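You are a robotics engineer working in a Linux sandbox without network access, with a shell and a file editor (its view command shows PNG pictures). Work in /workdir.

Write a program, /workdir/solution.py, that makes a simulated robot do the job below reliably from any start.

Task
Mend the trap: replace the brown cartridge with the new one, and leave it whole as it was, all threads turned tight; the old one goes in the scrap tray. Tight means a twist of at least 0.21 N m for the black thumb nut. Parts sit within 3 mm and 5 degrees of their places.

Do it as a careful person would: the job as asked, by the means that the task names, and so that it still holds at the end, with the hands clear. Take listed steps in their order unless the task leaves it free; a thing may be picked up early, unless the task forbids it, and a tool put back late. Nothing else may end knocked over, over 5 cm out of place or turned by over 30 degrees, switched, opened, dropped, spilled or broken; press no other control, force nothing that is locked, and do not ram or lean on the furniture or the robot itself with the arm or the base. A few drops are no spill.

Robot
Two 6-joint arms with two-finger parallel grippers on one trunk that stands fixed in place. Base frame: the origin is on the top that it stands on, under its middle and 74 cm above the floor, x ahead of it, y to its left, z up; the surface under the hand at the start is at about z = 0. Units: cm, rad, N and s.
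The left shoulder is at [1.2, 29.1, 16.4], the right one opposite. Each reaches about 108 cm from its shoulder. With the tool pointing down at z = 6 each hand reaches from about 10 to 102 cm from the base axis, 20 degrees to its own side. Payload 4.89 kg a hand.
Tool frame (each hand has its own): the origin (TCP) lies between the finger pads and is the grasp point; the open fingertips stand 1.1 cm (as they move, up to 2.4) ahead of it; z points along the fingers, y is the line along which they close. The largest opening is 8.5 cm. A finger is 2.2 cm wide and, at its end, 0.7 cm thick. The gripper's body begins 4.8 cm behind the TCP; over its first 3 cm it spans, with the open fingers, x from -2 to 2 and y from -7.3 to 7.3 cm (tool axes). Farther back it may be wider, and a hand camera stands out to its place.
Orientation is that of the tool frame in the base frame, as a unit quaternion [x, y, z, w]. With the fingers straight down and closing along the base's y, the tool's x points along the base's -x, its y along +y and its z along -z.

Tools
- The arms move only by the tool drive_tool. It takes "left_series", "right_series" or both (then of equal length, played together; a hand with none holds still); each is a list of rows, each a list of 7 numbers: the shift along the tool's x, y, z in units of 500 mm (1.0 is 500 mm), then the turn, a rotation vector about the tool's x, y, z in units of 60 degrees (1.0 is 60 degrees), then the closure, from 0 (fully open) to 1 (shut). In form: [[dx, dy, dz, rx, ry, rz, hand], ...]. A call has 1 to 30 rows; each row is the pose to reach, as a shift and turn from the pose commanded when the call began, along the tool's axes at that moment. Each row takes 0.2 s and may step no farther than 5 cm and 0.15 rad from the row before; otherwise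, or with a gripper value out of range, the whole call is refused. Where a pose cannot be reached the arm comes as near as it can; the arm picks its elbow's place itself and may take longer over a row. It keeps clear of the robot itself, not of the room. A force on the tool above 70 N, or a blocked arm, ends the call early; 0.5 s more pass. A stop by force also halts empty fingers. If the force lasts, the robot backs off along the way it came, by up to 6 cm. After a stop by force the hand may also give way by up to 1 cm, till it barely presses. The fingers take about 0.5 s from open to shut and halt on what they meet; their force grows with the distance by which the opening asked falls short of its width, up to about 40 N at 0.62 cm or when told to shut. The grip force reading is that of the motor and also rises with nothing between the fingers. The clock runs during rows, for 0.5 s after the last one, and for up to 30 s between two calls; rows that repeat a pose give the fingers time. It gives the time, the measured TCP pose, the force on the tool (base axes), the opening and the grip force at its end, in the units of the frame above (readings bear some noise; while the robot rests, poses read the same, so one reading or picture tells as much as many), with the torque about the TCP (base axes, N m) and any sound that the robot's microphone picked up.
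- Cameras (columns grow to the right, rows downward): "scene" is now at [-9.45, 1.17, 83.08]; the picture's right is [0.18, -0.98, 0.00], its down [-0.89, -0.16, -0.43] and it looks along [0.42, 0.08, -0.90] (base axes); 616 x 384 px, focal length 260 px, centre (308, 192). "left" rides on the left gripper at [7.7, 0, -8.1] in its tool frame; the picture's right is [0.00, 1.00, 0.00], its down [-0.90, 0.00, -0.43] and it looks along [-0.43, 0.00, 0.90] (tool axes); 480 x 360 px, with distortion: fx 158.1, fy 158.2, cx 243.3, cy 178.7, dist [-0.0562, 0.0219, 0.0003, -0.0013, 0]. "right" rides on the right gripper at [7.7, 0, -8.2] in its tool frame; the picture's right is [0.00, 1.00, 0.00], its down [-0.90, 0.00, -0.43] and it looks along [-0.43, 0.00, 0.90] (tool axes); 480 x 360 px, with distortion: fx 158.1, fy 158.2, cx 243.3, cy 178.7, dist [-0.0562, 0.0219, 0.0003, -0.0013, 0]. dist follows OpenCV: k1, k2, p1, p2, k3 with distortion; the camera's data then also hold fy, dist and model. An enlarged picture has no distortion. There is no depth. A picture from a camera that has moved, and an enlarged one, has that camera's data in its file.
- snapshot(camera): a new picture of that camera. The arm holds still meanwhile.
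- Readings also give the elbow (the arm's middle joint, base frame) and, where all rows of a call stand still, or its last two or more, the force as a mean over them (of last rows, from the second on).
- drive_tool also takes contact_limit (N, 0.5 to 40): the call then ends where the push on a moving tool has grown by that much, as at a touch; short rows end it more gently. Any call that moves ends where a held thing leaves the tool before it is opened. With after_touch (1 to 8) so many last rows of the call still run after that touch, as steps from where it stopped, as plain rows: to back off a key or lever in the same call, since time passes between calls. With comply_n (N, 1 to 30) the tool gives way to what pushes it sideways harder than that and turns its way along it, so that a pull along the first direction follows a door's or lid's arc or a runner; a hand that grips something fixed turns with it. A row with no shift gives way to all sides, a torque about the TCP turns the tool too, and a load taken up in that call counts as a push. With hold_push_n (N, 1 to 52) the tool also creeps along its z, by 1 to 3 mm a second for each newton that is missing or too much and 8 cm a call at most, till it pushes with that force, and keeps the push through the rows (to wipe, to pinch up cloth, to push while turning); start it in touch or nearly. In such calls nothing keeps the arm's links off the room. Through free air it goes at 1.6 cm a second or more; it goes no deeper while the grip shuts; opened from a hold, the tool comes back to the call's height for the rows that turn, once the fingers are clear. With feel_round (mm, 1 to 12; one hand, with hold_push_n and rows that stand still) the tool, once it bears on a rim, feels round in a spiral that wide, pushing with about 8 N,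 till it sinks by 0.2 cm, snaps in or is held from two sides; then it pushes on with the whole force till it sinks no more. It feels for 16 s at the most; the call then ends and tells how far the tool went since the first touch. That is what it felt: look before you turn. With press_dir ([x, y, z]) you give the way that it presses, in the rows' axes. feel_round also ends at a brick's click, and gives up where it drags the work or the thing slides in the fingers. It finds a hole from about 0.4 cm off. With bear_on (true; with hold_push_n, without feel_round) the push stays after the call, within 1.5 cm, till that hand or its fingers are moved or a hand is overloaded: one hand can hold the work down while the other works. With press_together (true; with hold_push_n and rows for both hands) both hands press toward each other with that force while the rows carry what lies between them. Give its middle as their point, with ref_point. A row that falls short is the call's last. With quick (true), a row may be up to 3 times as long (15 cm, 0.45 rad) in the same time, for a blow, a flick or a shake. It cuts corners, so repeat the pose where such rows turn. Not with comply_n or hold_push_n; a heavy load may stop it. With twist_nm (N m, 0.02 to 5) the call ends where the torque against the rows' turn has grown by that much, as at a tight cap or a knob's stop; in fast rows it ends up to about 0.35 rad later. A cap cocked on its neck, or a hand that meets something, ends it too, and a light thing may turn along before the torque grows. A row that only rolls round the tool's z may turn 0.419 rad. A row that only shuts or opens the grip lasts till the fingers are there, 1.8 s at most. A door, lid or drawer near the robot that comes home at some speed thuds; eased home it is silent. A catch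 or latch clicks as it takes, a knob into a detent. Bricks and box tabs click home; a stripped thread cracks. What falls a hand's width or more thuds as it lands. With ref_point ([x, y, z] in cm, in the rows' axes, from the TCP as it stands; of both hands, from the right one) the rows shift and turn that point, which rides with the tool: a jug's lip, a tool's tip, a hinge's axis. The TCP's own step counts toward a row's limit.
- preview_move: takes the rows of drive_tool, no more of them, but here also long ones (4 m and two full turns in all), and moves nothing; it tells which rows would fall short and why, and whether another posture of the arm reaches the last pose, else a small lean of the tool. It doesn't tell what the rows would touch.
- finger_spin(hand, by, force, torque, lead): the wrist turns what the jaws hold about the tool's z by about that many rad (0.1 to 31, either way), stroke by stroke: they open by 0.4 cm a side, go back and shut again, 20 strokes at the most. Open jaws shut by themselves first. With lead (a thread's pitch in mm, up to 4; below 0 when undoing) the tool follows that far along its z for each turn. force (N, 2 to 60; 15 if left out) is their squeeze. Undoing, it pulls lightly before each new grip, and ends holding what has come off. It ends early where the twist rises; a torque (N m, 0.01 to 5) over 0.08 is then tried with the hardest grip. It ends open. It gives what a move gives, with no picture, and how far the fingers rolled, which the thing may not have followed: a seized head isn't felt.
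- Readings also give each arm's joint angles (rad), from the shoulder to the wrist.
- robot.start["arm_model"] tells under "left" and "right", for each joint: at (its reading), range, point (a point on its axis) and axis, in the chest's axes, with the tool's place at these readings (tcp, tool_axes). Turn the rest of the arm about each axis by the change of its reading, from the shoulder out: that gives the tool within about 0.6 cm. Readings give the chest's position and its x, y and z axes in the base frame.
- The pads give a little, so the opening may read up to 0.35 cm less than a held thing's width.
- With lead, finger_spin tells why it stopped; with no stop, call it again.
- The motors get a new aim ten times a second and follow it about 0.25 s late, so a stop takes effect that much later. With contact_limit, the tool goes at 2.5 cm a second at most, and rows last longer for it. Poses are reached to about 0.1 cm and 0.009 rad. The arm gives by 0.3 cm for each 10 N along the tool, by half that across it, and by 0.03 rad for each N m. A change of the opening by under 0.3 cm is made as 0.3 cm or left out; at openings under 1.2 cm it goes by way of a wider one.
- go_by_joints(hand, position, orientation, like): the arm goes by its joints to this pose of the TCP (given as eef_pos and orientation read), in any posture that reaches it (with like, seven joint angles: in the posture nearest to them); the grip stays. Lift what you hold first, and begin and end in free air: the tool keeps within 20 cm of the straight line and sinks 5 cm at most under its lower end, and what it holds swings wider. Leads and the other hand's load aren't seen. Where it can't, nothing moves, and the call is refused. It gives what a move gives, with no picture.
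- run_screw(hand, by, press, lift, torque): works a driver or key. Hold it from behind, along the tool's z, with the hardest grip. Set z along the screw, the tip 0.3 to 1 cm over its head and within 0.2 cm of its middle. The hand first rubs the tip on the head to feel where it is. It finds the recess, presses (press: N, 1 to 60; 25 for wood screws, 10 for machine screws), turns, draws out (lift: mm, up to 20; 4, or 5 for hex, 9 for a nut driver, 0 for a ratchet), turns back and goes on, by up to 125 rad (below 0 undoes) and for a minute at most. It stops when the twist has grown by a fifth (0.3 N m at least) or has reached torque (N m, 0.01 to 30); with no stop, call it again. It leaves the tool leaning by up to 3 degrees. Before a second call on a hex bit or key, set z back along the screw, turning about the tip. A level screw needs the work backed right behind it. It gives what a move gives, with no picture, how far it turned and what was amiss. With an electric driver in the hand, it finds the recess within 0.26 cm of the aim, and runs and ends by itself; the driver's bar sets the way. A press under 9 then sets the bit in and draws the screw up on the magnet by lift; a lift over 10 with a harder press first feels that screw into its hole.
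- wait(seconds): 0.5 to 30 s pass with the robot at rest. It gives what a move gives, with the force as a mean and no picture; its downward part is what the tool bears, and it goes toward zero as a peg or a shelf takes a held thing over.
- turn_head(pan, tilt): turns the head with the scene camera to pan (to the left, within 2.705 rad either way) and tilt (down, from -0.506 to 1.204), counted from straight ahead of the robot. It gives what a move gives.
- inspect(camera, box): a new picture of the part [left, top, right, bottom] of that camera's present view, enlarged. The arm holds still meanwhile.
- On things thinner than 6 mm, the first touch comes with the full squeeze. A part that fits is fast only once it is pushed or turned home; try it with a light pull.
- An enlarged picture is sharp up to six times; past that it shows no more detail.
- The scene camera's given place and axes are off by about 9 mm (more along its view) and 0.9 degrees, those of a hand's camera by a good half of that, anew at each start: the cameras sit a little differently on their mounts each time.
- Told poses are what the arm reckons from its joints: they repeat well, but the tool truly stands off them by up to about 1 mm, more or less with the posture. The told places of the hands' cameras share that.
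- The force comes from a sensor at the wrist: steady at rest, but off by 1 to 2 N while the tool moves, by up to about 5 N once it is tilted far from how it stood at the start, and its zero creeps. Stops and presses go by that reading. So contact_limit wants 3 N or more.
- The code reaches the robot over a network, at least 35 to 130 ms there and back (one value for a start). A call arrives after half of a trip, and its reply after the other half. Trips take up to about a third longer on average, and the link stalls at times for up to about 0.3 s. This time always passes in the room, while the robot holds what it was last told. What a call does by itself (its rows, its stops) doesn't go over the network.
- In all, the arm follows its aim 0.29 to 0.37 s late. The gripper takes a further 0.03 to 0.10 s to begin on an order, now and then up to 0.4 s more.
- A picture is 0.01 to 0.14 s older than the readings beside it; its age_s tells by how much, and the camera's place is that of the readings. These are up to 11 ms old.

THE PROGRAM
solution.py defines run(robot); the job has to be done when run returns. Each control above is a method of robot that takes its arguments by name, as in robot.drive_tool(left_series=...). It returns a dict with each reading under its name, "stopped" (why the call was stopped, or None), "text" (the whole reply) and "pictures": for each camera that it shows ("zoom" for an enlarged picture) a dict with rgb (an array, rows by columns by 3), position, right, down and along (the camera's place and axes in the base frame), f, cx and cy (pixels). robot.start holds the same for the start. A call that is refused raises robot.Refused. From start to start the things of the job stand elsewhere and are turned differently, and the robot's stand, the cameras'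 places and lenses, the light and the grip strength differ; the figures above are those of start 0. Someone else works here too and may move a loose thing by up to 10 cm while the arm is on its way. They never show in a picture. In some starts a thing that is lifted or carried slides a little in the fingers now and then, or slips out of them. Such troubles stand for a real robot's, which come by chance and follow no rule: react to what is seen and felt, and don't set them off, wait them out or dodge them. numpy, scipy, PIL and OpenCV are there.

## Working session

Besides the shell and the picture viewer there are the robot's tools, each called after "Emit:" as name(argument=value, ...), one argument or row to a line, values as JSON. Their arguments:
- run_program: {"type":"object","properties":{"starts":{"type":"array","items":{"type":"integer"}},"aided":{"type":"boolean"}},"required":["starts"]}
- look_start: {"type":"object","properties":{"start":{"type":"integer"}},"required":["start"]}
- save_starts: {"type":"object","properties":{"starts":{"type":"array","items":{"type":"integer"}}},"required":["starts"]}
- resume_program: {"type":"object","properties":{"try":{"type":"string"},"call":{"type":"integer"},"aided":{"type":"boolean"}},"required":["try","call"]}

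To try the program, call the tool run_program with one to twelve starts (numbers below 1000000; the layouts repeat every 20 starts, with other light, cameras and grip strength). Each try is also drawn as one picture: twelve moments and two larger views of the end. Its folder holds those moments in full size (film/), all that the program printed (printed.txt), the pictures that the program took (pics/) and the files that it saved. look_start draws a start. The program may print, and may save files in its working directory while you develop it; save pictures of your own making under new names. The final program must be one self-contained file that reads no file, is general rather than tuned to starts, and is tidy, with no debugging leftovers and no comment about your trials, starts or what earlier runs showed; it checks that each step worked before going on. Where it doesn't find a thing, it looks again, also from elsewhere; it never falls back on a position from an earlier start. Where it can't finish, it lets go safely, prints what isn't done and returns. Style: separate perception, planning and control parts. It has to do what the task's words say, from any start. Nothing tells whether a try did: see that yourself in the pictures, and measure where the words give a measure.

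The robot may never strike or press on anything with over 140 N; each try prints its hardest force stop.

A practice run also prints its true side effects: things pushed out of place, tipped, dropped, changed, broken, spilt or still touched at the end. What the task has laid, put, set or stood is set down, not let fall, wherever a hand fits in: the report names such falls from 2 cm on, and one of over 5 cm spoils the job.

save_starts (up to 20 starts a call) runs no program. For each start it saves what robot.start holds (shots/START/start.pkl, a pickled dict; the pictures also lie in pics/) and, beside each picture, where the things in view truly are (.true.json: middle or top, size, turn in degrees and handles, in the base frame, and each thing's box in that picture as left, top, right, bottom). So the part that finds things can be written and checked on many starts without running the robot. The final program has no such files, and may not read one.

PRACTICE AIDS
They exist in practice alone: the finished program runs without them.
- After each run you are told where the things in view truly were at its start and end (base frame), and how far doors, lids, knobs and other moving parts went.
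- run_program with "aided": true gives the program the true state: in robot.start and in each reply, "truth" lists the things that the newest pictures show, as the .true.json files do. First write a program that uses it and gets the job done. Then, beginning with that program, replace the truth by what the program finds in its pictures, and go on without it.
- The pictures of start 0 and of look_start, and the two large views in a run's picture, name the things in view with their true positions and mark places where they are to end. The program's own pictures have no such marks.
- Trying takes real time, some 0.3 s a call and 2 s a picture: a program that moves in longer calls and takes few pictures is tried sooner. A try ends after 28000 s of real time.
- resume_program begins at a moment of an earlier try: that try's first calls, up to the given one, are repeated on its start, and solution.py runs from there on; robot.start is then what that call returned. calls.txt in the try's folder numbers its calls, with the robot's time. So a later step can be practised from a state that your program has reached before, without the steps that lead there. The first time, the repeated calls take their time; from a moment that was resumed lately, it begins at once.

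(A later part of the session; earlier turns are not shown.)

```bash
cd /workdir && cat src/b_see.py
```

```text
# ======================================================================================
# Perception
# ======================================================================================

HAND_MOUNT_ERROR = np.array([0.4] * 3 + [0.012] * 3)
SCENE_MOUNT_ERROR = np.array([1.0] * 3 + [0.016] * 3)


class View:
    """An undistorted picture with its camera; hiders are solids that block the sight."""

    def __init__(self, picture, mount=np.zeros(6), hiders=()):
        self.told_eye = np.array(picture["position"], float)
        self.told_axes = np.array([picture[key] for key in ("right", "down", "along")], float)
        self.focal = float(picture["f"])
        self.middle = np.array([picture["cx"], picture["cy"]], float)
        self.image = white_balanced(cv2.GaussianBlur(np.float32(picture["rgb"]), (0, 0), 0.8))
        self.hiders = list(hiders)
        self.remount(mount)

    def remount(self, mount):
        """Correct the told camera by a shift and a rotation vector, both in its own axes."""
        self.eye = self.told_eye + mount[:3] @ self.told_axes
        self.axes = Rotation.from_rotvec(mount[3:]).as_matrix() @ self.told_axes

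    def project(self, points):
        local = (points - self.eye) @ self.axes.T
        return local[..., :2] / np.maximum(local[..., 2:], 0.5) * self.focal + self.middle

    def scale(self, point):
        """Pixels per cm at a point."""
        return self.focal / max((point - self.eye) @ self.axes[2], 0.5)

    def sample(self, pixels, image=None, border=cv2.BORDER_REPLICATE):
        image = self.image if image is None else image
        if not pixels.size:
            return np.zeros(pixels.shape[:-1] + image.shape[2:], image.dtype)
        grid = np.float32(pixels).reshape(len(pixels), -1, 2)
        values = cv2.remap(image, grid, None, cv2.INTER_LINEAR, borderMode=border)
        return values.reshape(pixels.shape[:-1] + image.shape[2:])

    def cover(self, solids, margin=3):
        """The mask of the pixels that the solids cover."""
        mask = np.zeros(self.image.shape[:2], np.uint8)
        for solid in solids:
            hull = cv2.convexHull(np.int32(np.round(self.project(solid.corners()))))
            cv2.fillConvexPoly(mask, hull, 1)
            cv2.polylines(mask, [hull], True, 1, 2 * margin + 1)
        return mask

    def open_to(self, target, others=()):
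        """The mask of the pixels where nothing stands before the target point."""
        reach = np.linalg.norm(target - self.eye)
        nearer = [s for s in others if np.linalg.norm(s.centre - self.eye) < reach]
        mask = 1 - self.cover(self.hiders + nearer)
        mask[:3] = mask[-3:] = mask[:, :3] = mask[:, -3:] = 0
        return mask

    def shows(self, pixels, mask):
        return self.sample(pixels, mask, cv2.BORDER_CONSTANT) > 0

    def takes_in(self, solid, others):
        """Whether the view would show nearly all of the solid."""
        return self.shows(self.project(solid.corners()), self.open_to(solid.centre, others)).mean() > 0.8

    def from_above(self, place, reach, z, scale):
        """The level plane at height z round a place: its points, their colours, which are seen."""
        steps = np.arange(-reach, reach, 1 / scale)
        x, y = np.meshgrid(place[0] + steps, place[1] + steps, indexing="ij")
        points = np.stack([x, y, np.full_like(x, z)], axis=-1)
        pixels = self.project(points)
        blur = 0.45 * self.scale(at(place, z)) / scale
        image = cv2.GaussianBlur(self.image, (0, 0), blur) if blur > 0.8 else self.image
        return points, self.sample(pixels, image), self.shows(pixels, self.open_to(self.eye))


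def white_balanced(image):
    """The image with its grey things, which are most of it, made truly grey."""
    pixels = image[::4, ::4].reshape(-1, 3) + 4
    spread = np.ptp(pixels, axis=1) / pixels.max(axis=1)
    grey = pixels[spread <= max(0.3, np.quantile(spread, 0.2))]
    return image / np.median(grey / grey.mean(axis=1, keepdims=True), axis=0).astype(np.float32)


def shares(colours):
    """Red, green and blue as parts of their sum."""
    return np.moveaxis((colours + 3) / (colours + 3).sum(axis=-1, keepdims=True), -1, 0)


def is_red(colours):
    red, green, blue = shares(colours)
    return (red > 0.5) & (green - blue < 0.4 * (red - blue))


def is_yellow(colours):
    red, green, blue = shares(colours)
    return (red - blue > 0.22) & (green - blue > 0.42 * (red - blue))


def edge_directions(image, floor):
    """Per pixel, the cosine and sine of twice the gradient's angle, fading where it is faint."""
    log = np.log(image + 12)
    du, dv = cv2.Sobel(log, -1, 1, 0) / 8, cv2.Sobel(log, -1, 0, 1) / 8
    field = np.stack([(du * du - dv * dv).sum(-1), (2 * du * dv).sum(-1)], axis=-1)
    return field / ((du * du + dv * dv).sum(-1, keepdims=True) + floor ** 2)


# ---- Fitting solids to edges ----------------------------------------------------------

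@dataclass
class Trace:
    """Points on a solid's edges (in its own axes), their pixels and the edges' normals there."""
    points: np.ndarray
    pixels: np.ndarray
    normals: np.ndarray

    def __getitem__(self, keep):
        return Trace(self.points[keep], self.pixels[keep], self.normals[keep])

    def misses(self, view, solid):
        """How far, in pixels, the solid's edges pass by the traced ones."""
        return ((view.project(solid.to_base(self.points)) - self.pixels) * self.normals).sum(axis=1)


def expected_edges(view, solid, mask, outline=True, top=False):
    """Where the solid's outline and the rim of its top show in the view."""
    points, directions, on_outline = solid.edges(view.eye)
    on_top = points @ solid.axes[2] > np.abs(solid.axes[2]) @ solid.half - 0.05
    keep = (on_outline & outline) | (on_top & top)
    points, directions = points[keep], directions[keep]
    pixels = view.project(solid.to_base(points))
    along = view.project(solid.to_base(points + 0.01 * directions)) - pixels
    normals = along[:, ::-1] * [1, -1] / (np.linalg.norm(along, axis=1, keepdims=True) + 1e-9)
    return Trace(points, pixels, normals)[view.shows(pixels, mask)]


def snapped(view, trace, reach, faintest=0.03):
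    """The trace moved onto the nearest clear edges within reach; points with none are left out."""
    steps = np.arange(-reach - 2, reach + 3)
    across = steps[None, :, None, None] * trace.normals[:, None, None]
    along = np.arange(-2, 3)[None, None, :, None] * (trace.normals[:, ::-1] * [1, -1])[:, None, None]
    profiles = view.sample(trace.pixels[:, None, None] + across + along).mean(axis=2)
    level = np.linalg.norm(profiles, axis=-1).mean(axis=1, keepdims=True) + 30
    slope = np.linalg.norm(profiles[:, 2:] - profiles[:, :-2], axis=-1) / level
    before, here, after = slope[:, :-2], slope[:, 1:-1], slope[:, 2:]
    nearness = np.exp(-0.5 * (steps[2:-2] / (0.6 * reach)) ** 2)
    merit = np.minimum(here, 0.25) * nearness * ((here > before) & (here >= after) & (here > faintest))
    best = np.arange(len(merit)), merit.argmax(axis=1)
    bend = np.minimum(before[best] - 2 * here[best] + after[best], -1e-9)
    offsets = steps[2:-2][best[1]] + np.clip(0.5 * (before[best] - after[best]) / bend, -0.5, 0.5)
    moved = Trace(trace.points, trace.pixels + offsets[:, None] * trace.normals, trace.normals)
    return moved[merit[best] > 0]


def trap_edges(view, solids):
    """The edges of the whole trap that show in the view, by the solid's number."""
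    traces = {}
    for number in (0, 2, 4, 5, 6):
        mask = view.open_to(view.eye) * (1 - view.cover(solids[number + 1:]))
        traces[number] = expected_edges(view, solids[number], mask, number >= 4, number <= 4)
    return traces


def slid_into_place(view, traces, reach):
    """The traces shifted and scaled as a whole to where they match the picture's edges best."""
    pixels = np.vstack([trace.pixels for trace in traces.values()])[::2]
    normals = np.vstack([trace.normals for trace in traces.values()])[::2]
    wanted = np.c_[normals[:, 0] ** 2 - normals[:, 1] ** 2, 2 * normals[:, 0] * normals[:, 1]]
    field = edge_directions(cv2.GaussianBlur(view.image, (0, 0), 1.5), 0.02)
    steps = np.linspace(-reach, reach, 2 * int(reach / 2) + 1)
    shifts = np.stack(np.meshgrid(steps, steps), axis=-1).reshape(-1, 2)
    middle, options = pixels.mean(axis=0), []
    for size in (0.95, 0.975, 1.0, 1.025, 1.05):
        moved = (middle + size * (pixels - middle))[None] + shifts[:, None]
        match = (view.sample(moved, field) * wanted).sum(axis=(1, 2))
        options.append((match.max(), size, shifts[match.argmax()]))
    _, size, shift = max(options, key=lambda option: option[0])
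    return {number: Trace(t.points, middle + size * (t.pixels - middle) + shift, t.normals)
            for number, t in traces.items()}


def calibrate(views, trap, mount_error, trap_error):
    """Fit the camera's mount and the trap's pose together to views of the whole trap.

    Returns both, and the share of the trap's edges that the worst view bears out."""
    guess = np.r_[np.zeros(6), trap.place[:2], trap.yaw]
    error = np.r_[mount_error, trap_error]

    def arranged(values):
        for view in views:
            view.remount(values[:6])
        return Trap(at(values[6:8], 0), values[8])

    def residuals(values, found):
        solids = arranged(values).whole()
        return np.concatenate([trace.misses(view, solids[number]) for view, number, trace in found]
                              + [(values - guess) / error])

    values = guess
    for stage, reach in enumerate((7, 7, 4, 3)):
        solids, found = arranged(values).whole(), []
        for view in views:
            traces = trap_edges(view, solids)
            if sum(len(trace.points) for trace in traces.values()) < 60:
                return values[:6], trap, 0.0
            if stage == 0:
                slack = 2.5 * np.hypot(mount_error[0], trap_error[0])
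                traces = slid_into_place(view, traces, min(slack * view.scale(solids[4].centre), 60))
            found += [(view, number, snapped(view, trace, reach)) for number, trace in traces.items()]
        values = least_squares(residuals, values, args=(found,), x_scale=error, loss="cauchy",
                               f_scale=0.25 * reach, max_nfev=30).x
    trap = arranged(values)
    return values[:6], trap, min(trap_support(view, trap) for view in views)


def trap_support(view, trap, numbers=(0, 2, 4, 5, 6), reach=2):
    """The share of the edges of these solids of the whole trap that the view bears out."""
    traces = [trace for number, trace in trap_edges(view, trap.whole()).items() if number in numbers]
    found = sum(len(snapped(view, trace, reach).points) for trace in traces)
    return found / max(sum(len(trace.points) for trace in traces), 1)


# ---- Coloured things ------------------------------------------------------------------

def coloured_patches(view, place, reach, z, test):
    """The patches of a colour in the plane at height z, the largest first, each as its bounding
    rectangle: middle, length, width and direction."""
    scale = 5
    points, colours, seen = view.from_above(place, reach, z, scale)
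    mask = cv2.morphologyEx(np.uint8(test(colours) & seen), cv2.MORPH_CLOSE, np.ones((3, 3)))
    count, labels, stats, _ = cv2.connectedComponentsWithStats(mask)
    patches = []
    for label in 1 + np.argsort(-stats[1:count, cv2.CC_STAT_AREA])[:8]:
        middle, (a, b), angle = cv2.minAreaRect(np.float32(points[labels == label][:, :2]))
        patches.append((at(middle, z), max(a, b), min(a, b), np.radians(angle + 90 * (a < b))))
    return patches


def spot_traps(view, place, reach):
    """Rough poses of what may be the whole trap, going by the red of its bar."""
    patches = coloured_patches(view, place, reach, BAR.seat + BAR.height / 2, is_red)
    return [Trap(at(middle, 0), wrap(yaw - np.pi / 2, np.pi) + np.pi / 2)
            for middle, length, width, yaw in patches if 4.5 < length < 14 and 1.3 < width < 5]


def find_tray(view, place, reach):
    for middle, length, width, yaw in coloured_patches(view, place, reach, 0.8 * TRAY_RIM, is_yellow):
        if abs(length - 2 * TRAY_HALF[0]) < 2.5 and abs(width - 2 * TRAY_HALF[1]) < 2.5:
            return box(*TRAY_HALF, 0.0, TRAY_RIM, middle, yaw)
    return None
```

```bash
cd /workdir && cat src/c_parts.py src/d_plan.py
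```

```text
# ---- Loose parts ----------------------------------------------------------------------

def ring_places(view, radius, z, place, reach, count):
    """The places where level rings of this radius, at this height, show most clearly."""
    scale = float(np.clip(view.scale(at(place, z)), 6, 10))
    points, colours, seen = view.from_above(place, reach + radius + 0.5, z, scale)
    field = edge_directions(cv2.GaussianBlur(colours, (0, 0), 0.7), 0.02) * seen[..., None]
    steps = np.arange(-int(radius * scale) - 3, int(radius * scale) + 4)
    u, v = np.meshgrid(steps, steps)
    ring, angle = np.exp(-0.5 * (np.hypot(u, v) - radius * scale) ** 2), 2 * np.arctan2(v, u)
    match = sum(cv2.filter2D(field[..., k], -1, np.float32(ring * wave(angle) / ring.sum()),
                             borderType=cv2.BORDER_CONSTANT) for k, wave in enumerate((np.cos, np.sin)))
    peaks = (match == ndimage.maximum_filter(match, int(1.5 * scale))) & (match > 0.08)
    peaks &= np.linalg.norm(points[..., :2] - place[:2], axis=-1) <= reach
    return points[peaks][np.argsort(-match[peaks])[:count]]


def fit_solid(view, solid, mask, trace_of, turning):
    """Shift the solid level, and turn it if so asked, until its edges lie on the picture's."""
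    for slack in (0.45, 0.25, 0.12):
        reach = max(2, round(slack * view.scale(solid.centre)))
        trace = trace_of(view, solid, mask, reach)
        if len(trace.points) < 12:
            break

        def residuals(values, start=solid, trace=trace):
            moved = start.moved((*values[:2], 0), turning * values[2])
            return np.r_[trace.misses(view, moved), values * [1, 1, 3]]

        values = least_squares(residuals, np.zeros(3), loss="cauchy", f_scale=0.25 * reach, max_nfev=15).x
        solid = solid.moved((*values[:2], 0), turning * values[2])
    return solid


def outline_trace(view, solid, mask, reach):
    return snapped(view, expected_edges(view, solid, mask), reach, 0.05)


def rim_trace(view, solid, mask, reach):
    return snapped(view, expected_edges(view, solid, mask, outline=False, top=True), reach, 0.015)


def expected_band(view, solid, mask):
    a = np.linspace(0, 2 * np.pi, 72, endpoint=False)
    points = np.c_[solid.half[0] * np.cos(a), solid.half[0] * np.sin(a), 0 * a + HOOD_BAND - solid.half[2]]
    pixels = view.project(solid.to_base(points))
    along = np.roll(pixels, 1, axis=0) - np.roll(pixels, -1, axis=0)
    normals = along[:, ::-1] * [1, -1] / (np.linalg.norm(along, axis=1, keepdims=True) + 1e-9)
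    return Trace(points, pixels, normals)[view.shows(pixels, mask)]


def band_trace(view, solid, mask, reach):
    """The hood's band: the middle of a line that is darker and bluer than both its sides."""
    trace = expected_band(view, solid, mask)
    side = max(2, round(0.22 * view.scale(solid.centre)))
    steps = np.arange(-reach - side, reach + side + 1)
    across = steps[None, :, None, None] * trace.normals[:, None, None]
    along = np.arange(-2, 3)[None, None, :, None] * (trace.normals[:, ::-1] * [1, -1])[:, None, None]
    log = np.log(view.sample(trace.pixels[:, None, None] + across + along).mean(axis=2) + 12)
    ink = log[..., 2] - 0.8 * (log[..., 0] + log[..., 1])
    ridge = ink[:, side:-side] - np.maximum(ink[:, :-2 * side], ink[:, 2 * side:])
    peak = ridge.max(axis=1, keepdims=True, initial=0)
    near = np.abs(steps[side:-side] - steps[side:-side][ridge.argmax(axis=1)][:, None]) <= side
    weight = np.maximum(ridge - 0.4 * peak, 0) * near + 1e-9
    offsets = weight @ steps[side:-side] / weight.sum(axis=1)
    moved = Trace(trace.points, trace.pixels + offsets[:, None] * trace.normals, trace.normals)
    return moved[peak[:, 0] > 0.04]


def support(view, solid, mask, trace_of, expected):
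    """The share of the expected edge points that the picture bears out closely."""
    scale = view.scale(solid.centre)
    trace = trace_of(view, solid, mask, max(2, round(0.15 * scale)))
    close = np.abs(trace.misses(view, solid)) < max(0.8, 0.08 * scale)
    return close.sum() / max(len(expected.points), 1)


def colours_of(view, solid, mask):
    """The colours within the solid's outline, and those of a strip round it."""
    pad = max(2, round(0.2 * view.scale(solid.centre)))
    body = view.cover([solid], 0)
    inner = cv2.erode(body, np.ones((pad + 1, pad + 1))) & mask
    strip = (view.cover([solid], 3 * pad) - view.cover([solid], pad)) & mask
    return view.image[inner > 0], view.image[strip > 0]


def ribbing(view, solid, mask):
    """How strongly lengthwise stripes show on the side of a cylinder, as a share of its brightness."""
    eye = (view.eye - solid.centre) @ solid.axes
    distance = np.hypot(eye[0], eye[1])
    if distance < 1.5 * solid.half[0]:
        return 0.0
    a = np.arctan2(eye[1], eye[0]) + np.linspace(-0.7, 0.7, 60) * np.arccos(solid.half[0] / distance)
    a, z = np.meshgrid(a, np.linspace(-0.7, 0.6, 12))
    pixels = view.project(solid.to_base(np.stack([np.cos(a), np.sin(a), z], axis=-1) * solid.half))
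    log = np.log(view.sample(pixels).mean(axis=-1) + 12)
    stripes = (log - ndimage.gaussian_filter1d(log, 4, axis=1)) * view.shows(pixels, mask)
    return float(np.sqrt(max(np.mean(stripes[:6].mean(axis=0) * stripes[6:].mean(axis=0)), 0)))


def ramp(value, low, high):
    return float(np.clip((value - low) / (high - low), 0, 1))


def likeness(view, kind, solid, mask):
    """How well, from 0 to 1, the picture shows a part of this kind just there."""
    outline = expected_edges(view, solid, mask)
    inside, around = colours_of(view, solid, mask)
    if len(outline.points) < 0.5 * solid.edges(view.eye)[2].sum() or min(len(inside), len(around)) < 20:
        return 0.0
    if kind is HOOD:
        band = expected_band(view, solid, mask)
        found = band_trace(view, solid, mask, 2).pixels
        if len(found) < 12:
            return 0.0
        red, _, blue = shares(view.sample(found))
        around_red, _, around_blue = shares(around)
        bluer = np.median(blue - red) - np.median(around_blue - around_red)
        return (support(view, solid, mask, band_trace, band) * ramp(bluer, 0.0, 0.025)
                * ramp(np.median(np.ptp(shares(inside), axis=0)), 0.2, 0.1))
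    edges = support(view, solid, mask, outline_trace, outline)
    if kind is BAR:
        return edges * ramp(is_red(inside).mean() - is_red(around).mean(), 0.3, 0.7)
    red, _, blue = np.median(shares(inside), axis=1)
    darkness = np.median(inside.mean(axis=1)) / np.median(around.mean(axis=1))
    if kind is NUT:
        return edges * ramp(darkness, 0.85, 0.6) * ramp(abs(red - blue), 0.2, 0.12)
    if kind is OLD:
        return edges * ramp(red - blue, 0.08, 0.15) * ramp(darkness, 0.95, 0.75)
    rim = expected_edges(view, solid, mask, outline=False, top=True)
    return (support(view, solid, mask, rim_trace, rim) * ramp(abs(red - blue), 0.16, 0.1)
            * ramp(darkness, 0.45, 0.65) * (0.35 + 0.65 * ramp(ribbing(view, solid, mask), 0.005, 0.025)))


TRACES = {NUT: outline_trace, BAR: outline_trace, HOOD: band_trace, OLD: outline_trace, NEW: rim_trace}


def standing_guesses(view, kind, place, reach, floor):
    if kind is BAR:
        patches = coloured_patches(view, place, reach + 7, floor + BAR.height / 2, is_red)
        return [BAR.standing(middle, floor, yaw) for middle, length, width, yaw in patches
                if length > 7 and width < 5 and apart(middle, place) <= reach + 1]
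    z = floor + (HOOD_BAND if kind is HOOD else kind.height)
    count = int(np.clip(reach, 3, 20))
    return [kind.standing(point, floor) for point in ring_places(view, kind.half[0], z, place, reach, count)]


def find_parts(view, kind, place, reach, others=(), floor=0.0):
    """The sightings of parts of a kind within reach of a place, as (likeness, solid), best first."""
    sightings = []
    for guess in standing_guesses(view, kind, place, reach, floor):
        mask = view.open_to(guess.centre, others)
        solid = fit_solid(view, guess, mask, TRACES[kind], kind is BAR)
        sightings.append((likeness(view, kind, solid, mask), solid))
    return sorted(sightings, key=lambda sighting: -sighting[0])


# ---- Everything else on the bench -----------------------------------------------------

def bare_bench(view, place, reach, known):
    """Points of the bench round a place, and which of them are bare: part of the one wide, smooth
    surface in the picture, or hidden by the known solids."""
    scale = 4
    points, colours, seen = view.from_above(place, reach, 0.0, scale)
    log = cv2.GaussianBlur(np.log(colours + 12), (0, 0), 0.8)
    slope = np.sqrt((cv2.Sobel(log, -1, 1, 0) ** 2 + cv2.Sobel(log, -1, 0, 1) ** 2).mean(-1)) / 8
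    hidden = view.shows(view.project(points), view.cover(known, round(1.3 * view.scale(at(place, 0)))))
    rough = cv2.morphologyEx(np.uint8((slope > 0.028) & ~hidden), cv2.MORPH_CLOSE, np.ones((7, 7)))
    regions, _ = ndimage.label((rough == 0) & seen)
    bare = regions == 1 + np.bincount(regions.ravel(), minlength=2)[1:].argmax()
    return points, ~ndimage.binary_opening(~bare, np.ones((5, 5)))


# ======================================================================================
# Planning
# ======================================================================================

TIP = 2.4            # the fingertips stand at most this far ahead of the grasp point
CAMERA = np.array([7.7, 0.0, -8.1])
YAWS = np.radians(np.arange(-105, 196, 15))


def tool_axes(yaw, lean=0.0):
    """The tool's axes: fingers down, leant about the line along which they close, then turned."""
    return spin(yaw) @ Rotation.from_rotvec([0, np.pi + lean, 0]).as_matrix()


def hand_blocks(opening):
    """The hand as boxes in the tool frame, each as its (low, high) along x, y and z."""
    blocks = [((-2.0, 2.0), (-7.3, 7.3), (-12.0, -4.8)),
              ((-4.5, 4.5), (-4.5, 4.5), (-12.0, -7.5)),
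              ((2.0, 10.0), (-2.5, 2.5), (-12.0, -6.0)),
              ((-6.0, 6.0), (-6.0, 6.0), (-24.0, -12.0))]
    for side in (-1, 1):
        for half, thickness, z in ((1.1, 0.8, (0.5, TIP)), (1.3, 1.6, (-1.3, 0.5)), (2.0, 3.0, (-4.8, -1.3))):
            blocks.append(((-half, half), sorted((side * opening / 2, side * (opening / 2 + thickness))), z))
    return np.array(blocks)


def finger_solids(position, axes, opening):
    """The fingers and their knuckles, which hide part of the hand camera's view."""
    blocks = hand_blocks(opening)
    return [Solid(np.ptp(block, axis=1) / 2, False, position + axes @ block.mean(axis=1), axes)
            for block in (blocks[0], *blocks[4:])]


def skin(blocks):
    """Points about 1 cm apart through the blocks."""
    grids = [np.meshgrid(*(np.linspace(low, high, int(np.ceil(high - low)) + 1) for low, high in block))
             for block in blocks]
    return np.vstack([np.stack(grid, axis=-1).reshape(-1, 3) for grid in grids])


class Room:
    """How high things stand over the bench, on a grid, and how much space that leaves the hand."""
    CELL, LEVEL, TALLEST = 0.5, 1.0, 27.0

    def __init__(self, corner, heights):
        self.corner, self.heights = corner, heights
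        self._gaps = {}

    @classmethod
    def from_bare(cls, points, bare):
        """What is not bare bench counts as the higher the farther it reaches from bare bench."""
        stride = round(cls.CELL / (points[1, 0, 0] - points[0, 0, 0]))
        depth = ndimage.distance_transform_edt(~bare[::stride, ::stride]) * cls.CELL
        return cls(points[0, 0, :2], np.where(depth > 0, np.minimum(3 + 1.5 * depth, cls.TALLEST), 0))

    def including(self, solids, tray=None):
        heights = self.heights.copy()
        for solid in solids:
            heights = np.maximum(heights, self._footprint(solid, -1) * solid.corners()[:, 2].max())
        if tray is not None:
            heights = np.maximum(heights, self._footprint(tray, 2) * TRAY_RIM)
        return Room(self.corner, heights)

    def _footprint(self, solid, line):
        cells = (solid.corners()[:, :2] - self.corner) / self.CELL
        hull = cv2.convexHull(np.int32(np.round(cells[:, ::-1])))
        return cv2.drawContours(np.zeros(self.heights.shape, np.uint8), [hull], 0, 1, line)

    def gap(self, points, level):
        """The level distance from the points to whatever stands higher than the level."""
        if level not in self._gaps:
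            taken = np.pad(self.heights > level, 1, constant_values=level < self.TALLEST)
            free = ndimage.distance_transform_edt(~taken) - ndimage.distance_transform_edt(taken)
            self._gaps[level] = free[1:-1, 1:-1] * self.CELL if taken.any() else self.heights * 0 + 99
        cells = np.clip(np.round((points[..., :2] - self.corner) / self.CELL).astype(int),
                        0, np.array(self.heights.shape) - 1)
        return self._gaps[level][cells[..., 0], cells[..., 1]]

    def clearance(self, positions, yaw, opening, lean=0.0):
        """The least level gap round the hand at these positions, all of one height."""
        positions = np.atleast_2d(positions)
        points = skin(hand_blocks(opening)) @ tool_axes(yaw, lean).T
        levels = np.maximum(np.floor((points[:, 2] + positions[0, 2] - 0.3) / self.LEVEL), 0) * self.LEVEL
        columns, lowest = np.round(points[:, :2]), np.argsort(levels)
        lowest = lowest[np.unique(columns[lowest], axis=0, return_index=True)[1]]
        points, levels = points[lowest], levels[lowest]
        return np.min([self.gap(positions[:, None] + points[levels == level], level).min(axis=1)
                       for level in np.unique(levels)], axis=0)


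def aligned_yaws(direction, period=np.pi):
    """The hand's yaws at which its x lies along a level direction."""
    options = direction + period * np.arange(-4, 5)
    return options[(options > YAWS[0] - 0.3) & (options < YAWS[-1] + 0.1)]


def heading(vector):
    return float(np.arctan2(vector[1], vector[0]))


def ranked_yaws(room, position, opening, options, now):
    """The yaws by merit: room for the hand first, then a short turn from the present one."""
    merit = [min(room.clearance(position, yaw, opening)[0], 3.0) - 0.15 * abs(yaw - now) for yaw in options]
    return [float(options[k]) for k in np.argsort(merit)[::-1]]


def finger_room(kind, spot, yaw):
    """The piece of bench that a part and the open fingers take up when it is set down."""
    return box(kind.half[0] + 0.5, kind.opening / 2 + 2.0, 0.0, 1.0, spot, yaw)


def parking_spots(room, booked, kind, near, leans=(0.0,)):
    """Poses (position, yaw) for setting a part down on bare bench that is not booked, the best first."""
    floor, steps = room.including(booked), np.arange(-26.0, 26.5, 1.0)
    spots = np.array([at(near + (x, y, 0), kind.hang) for x in steps for y in steps])
    spots = spots[floor.gap(spots, 0.0) > kind.half[1] + 1.0]
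    cost = np.linalg.norm(spots - near, axis=1) / 12
    ranked = []
    for yaw in YAWS[1::3] if len(spots) else ():
        rim = kind.standing((0, 0), 0.0, yaw).corners()
        margin = np.min([floor.gap(spots[:, None] + rim, 0.0).min(axis=1) - 0.5]
                        + [room.clearance(spots, yaw, kind.opening, lean) for lean in leans], axis=0)
        ranked += [(price, spot, float(yaw)) for price, spot, room_left
                   in zip(cost - np.minimum(margin, 2.5), spots, margin) if room_left > 0.7]
    chosen = []
    for _, spot, yaw in sorted(ranked, key=lambda entry: entry[0]):
        if all(apart(spot, other) > 2.5 or abs(yaw - other_yaw) > 1 for other, other_yaw in chosen):
            chosen.append((spot, yaw))
            yield spot, yaw
```

```bash
cd /workdir && cat src/e_ctl.py
```

```text
# ======================================================================================
# Control
# ======================================================================================

FULL_OPENING = 8.5
STROKE = 2.8         # the wrist rolls this far to either side of its middle
GIVE = 0.03          # cm that the arm gives along the tool for each newton


class Setback(Exception):
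    """A step did not work; it may be tried again."""


class Slipped(Setback):
    """The held part has left the fingers."""


class Hand:
    """One arm and its gripper, moved to poses given by position, yaw and lean."""

    def __init__(self, robot, side):
        self.robot, self.side = robot, side
        self.held_width = None
        self.note(robot.start)
        self.closure = float(np.clip(1 - self.width / FULL_OPENING, 0, 1))
        self.yaw = self.lean = 0.0
        self.resync(self.yaw)

    def note(self, reply):
        side = self.side
        self.position = np.array(reply[f"{side}_eef_pos"], float)
        self.axes = Rotation.from_quat(reply[f"{side}_orientation"]).as_matrix()
        self.width = reply[f"{side}_width"]
        self.force = np.array(reply.get(f"{side}_mean force", reply[f"{side}_contact_force"]), float)
        self.wrist = reply[f"{side}_joint angles"][-1]
        return reply

    def resync(self, near_yaw):
        """Take the measured pose for the commanded one, as after a stop."""
        self.aim, self.aim_axes = self.position.copy(), self.axes
        self.yaw = near_yaw + wrap(heading(self.axes[:, 1]) - np.pi / 2 - near_yaw)

    def _series(self, rows):
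        return {f"{self.side}_series": [[*map(float, np.r_[shift / 50, turn / np.radians(60)]), self.closure]
                                        for shift, turn in rows]}

    def _drive(self, rows, **guards):
        return self.note(self.robot.drive_tool(**self._series(rows), **guards)).get("stopped")

    def _check_hold(self):
        if self.held_width and self.width < 0.5 * self.held_width:
            self.held_width = None
            raise Slipped("the part slipped out of the fingers")

    def _row(self, pose):
        """The shift and turn from the commanded pose to this one, going the way the yaw goes."""
        turn = Rotation.from_matrix(self.aim_axes.T @ tool_axes(*pose[3:])).as_rotvec()
        if abs(pose[3] - self.yaw) > 2 and (turn @ self.aim_axes[2]) * (pose[3] - self.yaw) < 0:
            turn = turn * (1 - 2 * np.pi / np.linalg.norm(turn))
        return (pose[:3] - self.aim) @ self.aim_axes, turn

    @staticmethod
    def _way(start, end, step, turn):
        count = max(1, int(np.ceil(max(np.linalg.norm(end[:3] - start[:3]) / step,
                                       np.linalg.norm(end[3:] - start[3:]) / turn))))
        return list(np.linspace(start, end, count + 1)[1:])

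    def glide(self, position=None, yaw=None, lean=None, step=4.0, rest=1, **guards):
        """Move straight to a pose. Returns why the move was stopped, if it was."""
        start = np.r_[self.aim, self.yaw, self.lean]
        end = np.r_[self.aim if position is None else position,
                    self.yaw if yaw is None else yaw, self.lean if lean is None else lean]
        way = self._way(start, end, step, 0.135) + [end] * rest
        stopped = None
        while way and not stopped:
            poses, way, before = way[:30], way[30:], self.yaw
            stopped = self._drive([self._row(pose) for pose in poses], **guards)
            self.aim, (self.yaw, self.lean) = poses[-1][:3], poses[-1][3:]
            self.aim_axes = tool_axes(self.yaw, self.lean)
            if stopped or "hold_push_n" in guards:
                self.resync((before + self.yaw) / 2)
            self._check_hold()
        return stopped

    def move(self, position=None, yaw=None, lean=None, step=4.0):
        """Move through free air."""
        rolling = position is None and lean is None and not self.lean
        position, yaw = self.aim if position is None else position, self.yaw if yaw is None else yaw
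        stopped = self.roll(yaw) if rolling else self.glide(position, yaw, lean, step)
        if not stopped and self._miss() > 0.2:
            self.resync(self.yaw)
            stopped = self.glide(position, yaw, lean, step)
        if stopped or self._miss() > 0.6:
            self.resync(self.yaw)
            raise Setback(f"the arm did not get where it should ({stopped or 'out of reach'})")

    def _miss(self):
        """How far the tool, or a point 10 cm from it, is from where it was sent."""
        askew = Rotation.from_matrix(self.axes.T @ self.aim_axes).magnitude()
        return max(np.linalg.norm(self.position - self.aim), 10 * askew)

    def settle(self):
        """Take out what the arm's friction has left between the aim and the measured place."""
        aim = self.aim
        if apart(self.position, aim) > 0.08:
            self.glide(aim + 0.6 * at(aim - self.position, 0))
            self.aim = aim

    def lower(self, z, limit=4.0, slow=2.5):
        """Go straight down to a height, the last part slowly. Returns whether it touched first."""
        if self.aim[2] > z + slow + 0.5 and self.glide(at(self.aim, z + slow), step=0.5, rest=0,
                                                       contact_limit=limit):
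            return True
        return bool(self.glide(at(self.aim, z), step=0.25, contact_limit=limit))

    def roll(self, yaw, pitch=0.0, step=0.41, **guards):
        """Turn about the upright tool's axis, rising by a thread's pitch for each turn."""
        start, count = self.yaw, max(1, int(np.ceil(abs(yaw - self.yaw) / step)))
        turns = np.r_[np.linspace(0, yaw - start, count + 1)[1:], yaw - start]
        stopped = self._drive([(-UP * turn * pitch / (2 * np.pi), -UP * turn) for turn in turns], **guards)
        self.aim = self.aim + UP * turns[-1] * pitch / (2 * np.pi)
        self.aim_axes, self.yaw = self.aim_axes @ spin(-turns[-1]), yaw
        if stopped:
            self.rest()
            self.resync((start + yaw) / 2)
        self._check_hold()
        return stopped

    def rest(self):
        """Stand still for a moment, so that the arm and the fingers catch up."""
        return self._drive([(np.zeros(3), np.zeros(3))] * 3)

    def roll_range(self):
        """The least and the greatest yaw for a stroke of the wrist where the hand now is."""
        middle = self.yaw + self.wrist
        return middle - STROKE, middle + STROKE

    def jaws(self, opening):
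        self.held_width = None
        self.closure = float(np.clip(1 - opening / FULL_OPENING, 0, 1))
        if self.rest():
            self.resync(self.yaw)

    def grip(self, width, slack=0.35):
        """Shut the fingers. Returns whether they hold something of that width."""
        self.jaws(0)
        if abs(self.width - width) <= slack:
            self.held_width = width
        return self.held_width is not None

    def pull(self, shift):
        """The force with which the held part resists a small shift; the hand then goes back."""
        start = self.aim
        self.glide(rest=2)
        place, force, way = self.position, self.force, shift / np.linalg.norm(shift)
        self.glide(start + shift, step=0.15, rest=2)
        felt = (force - self.force) @ way
        shortfall = (shift - (self.position - place)) @ way
        self.glide(start)
        return (felt + shortfall / GIVE) / 2

    def feel_in(self):
        """Feel round under a light push until the held part sinks in or is held from two sides."""
        self.glide(rest=2, hold_push_n=10, feel_round=4)

    def reaches(self, poses):
        """Whether the arm can go through these (position, yaw, lean) in turn."""
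        start, rows = np.r_[self.aim, self.yaw, self.lean], []
        for position, yaw, lean in poses:
            end = np.r_[position, yaw, lean]
            rows += [self._row(pose) for pose in self._way(start, end, 15.0, 1.0)]
            start = end
        return "every row is in reach" in self.robot.preview_move(**self._series(rows[:30]))["text"]


class Eyes:
    """Takes enlarged pictures of a place with the hand's camera or the scene camera."""

    def __init__(self, robot, hand):
        self.robot, self.hand = robot, hand
        self.hand_mount, self.scene_mount = np.zeros(6), np.zeros(6)
        start = robot.start["pictures"][hand.side]
        self._lens = start
        self._eye = (np.array(start["position"]) - hand.position) @ hand.axes
        self._axes = np.array([start[key] for key in ("right", "down", "along")]) @ hand.axes
        self._scene = robot.start["pictures"]["scene"]

    def turn_head(self, pan, tilt):
        self.hand.note(self.robot.turn_head(pan=pan, tilt=tilt))
        self._scene = self.robot.snapshot(camera="scene")["pictures"]["scene"]

    def _zoom(self, camera, whole, pixel, half_height):
        rows, columns = whole["rgb"].shape[:2]
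        half = np.array([columns, rows]) * np.clip(half_height / rows, 1 / 12, 0.5)
        middle = np.clip(pixel, half, np.array([columns, rows]) - half)
        frame = [int(value) for value in np.r_[middle - half, middle + half]]
        return self.robot.inspect(camera=camera, box=frame)["pictures"]["zoom"]

    def from_hand(self, point, reach):
        hand, lens = self.hand, self._lens
        local = self._axes @ ((point - hand.position) @ hand.axes - self._eye)
        depth = max(local[2], 1.0)
        pixel = lens["f"] * local[:2] / depth + (lens["cx"], lens["cy"])
        picture = self._zoom(hand.side, lens, pixel, lens["f"] * reach / depth)
        return View(picture, self.hand_mount, finger_solids(hand.position, hand.axes, hand.width))

    def from_head(self, point, reach):
        whole = View(self._scene, self.scene_mount)
        picture = self._zoom("scene", self._scene, whole.project(point), whole.scale(point) * reach)
        return View(picture, self.scene_mount)
```

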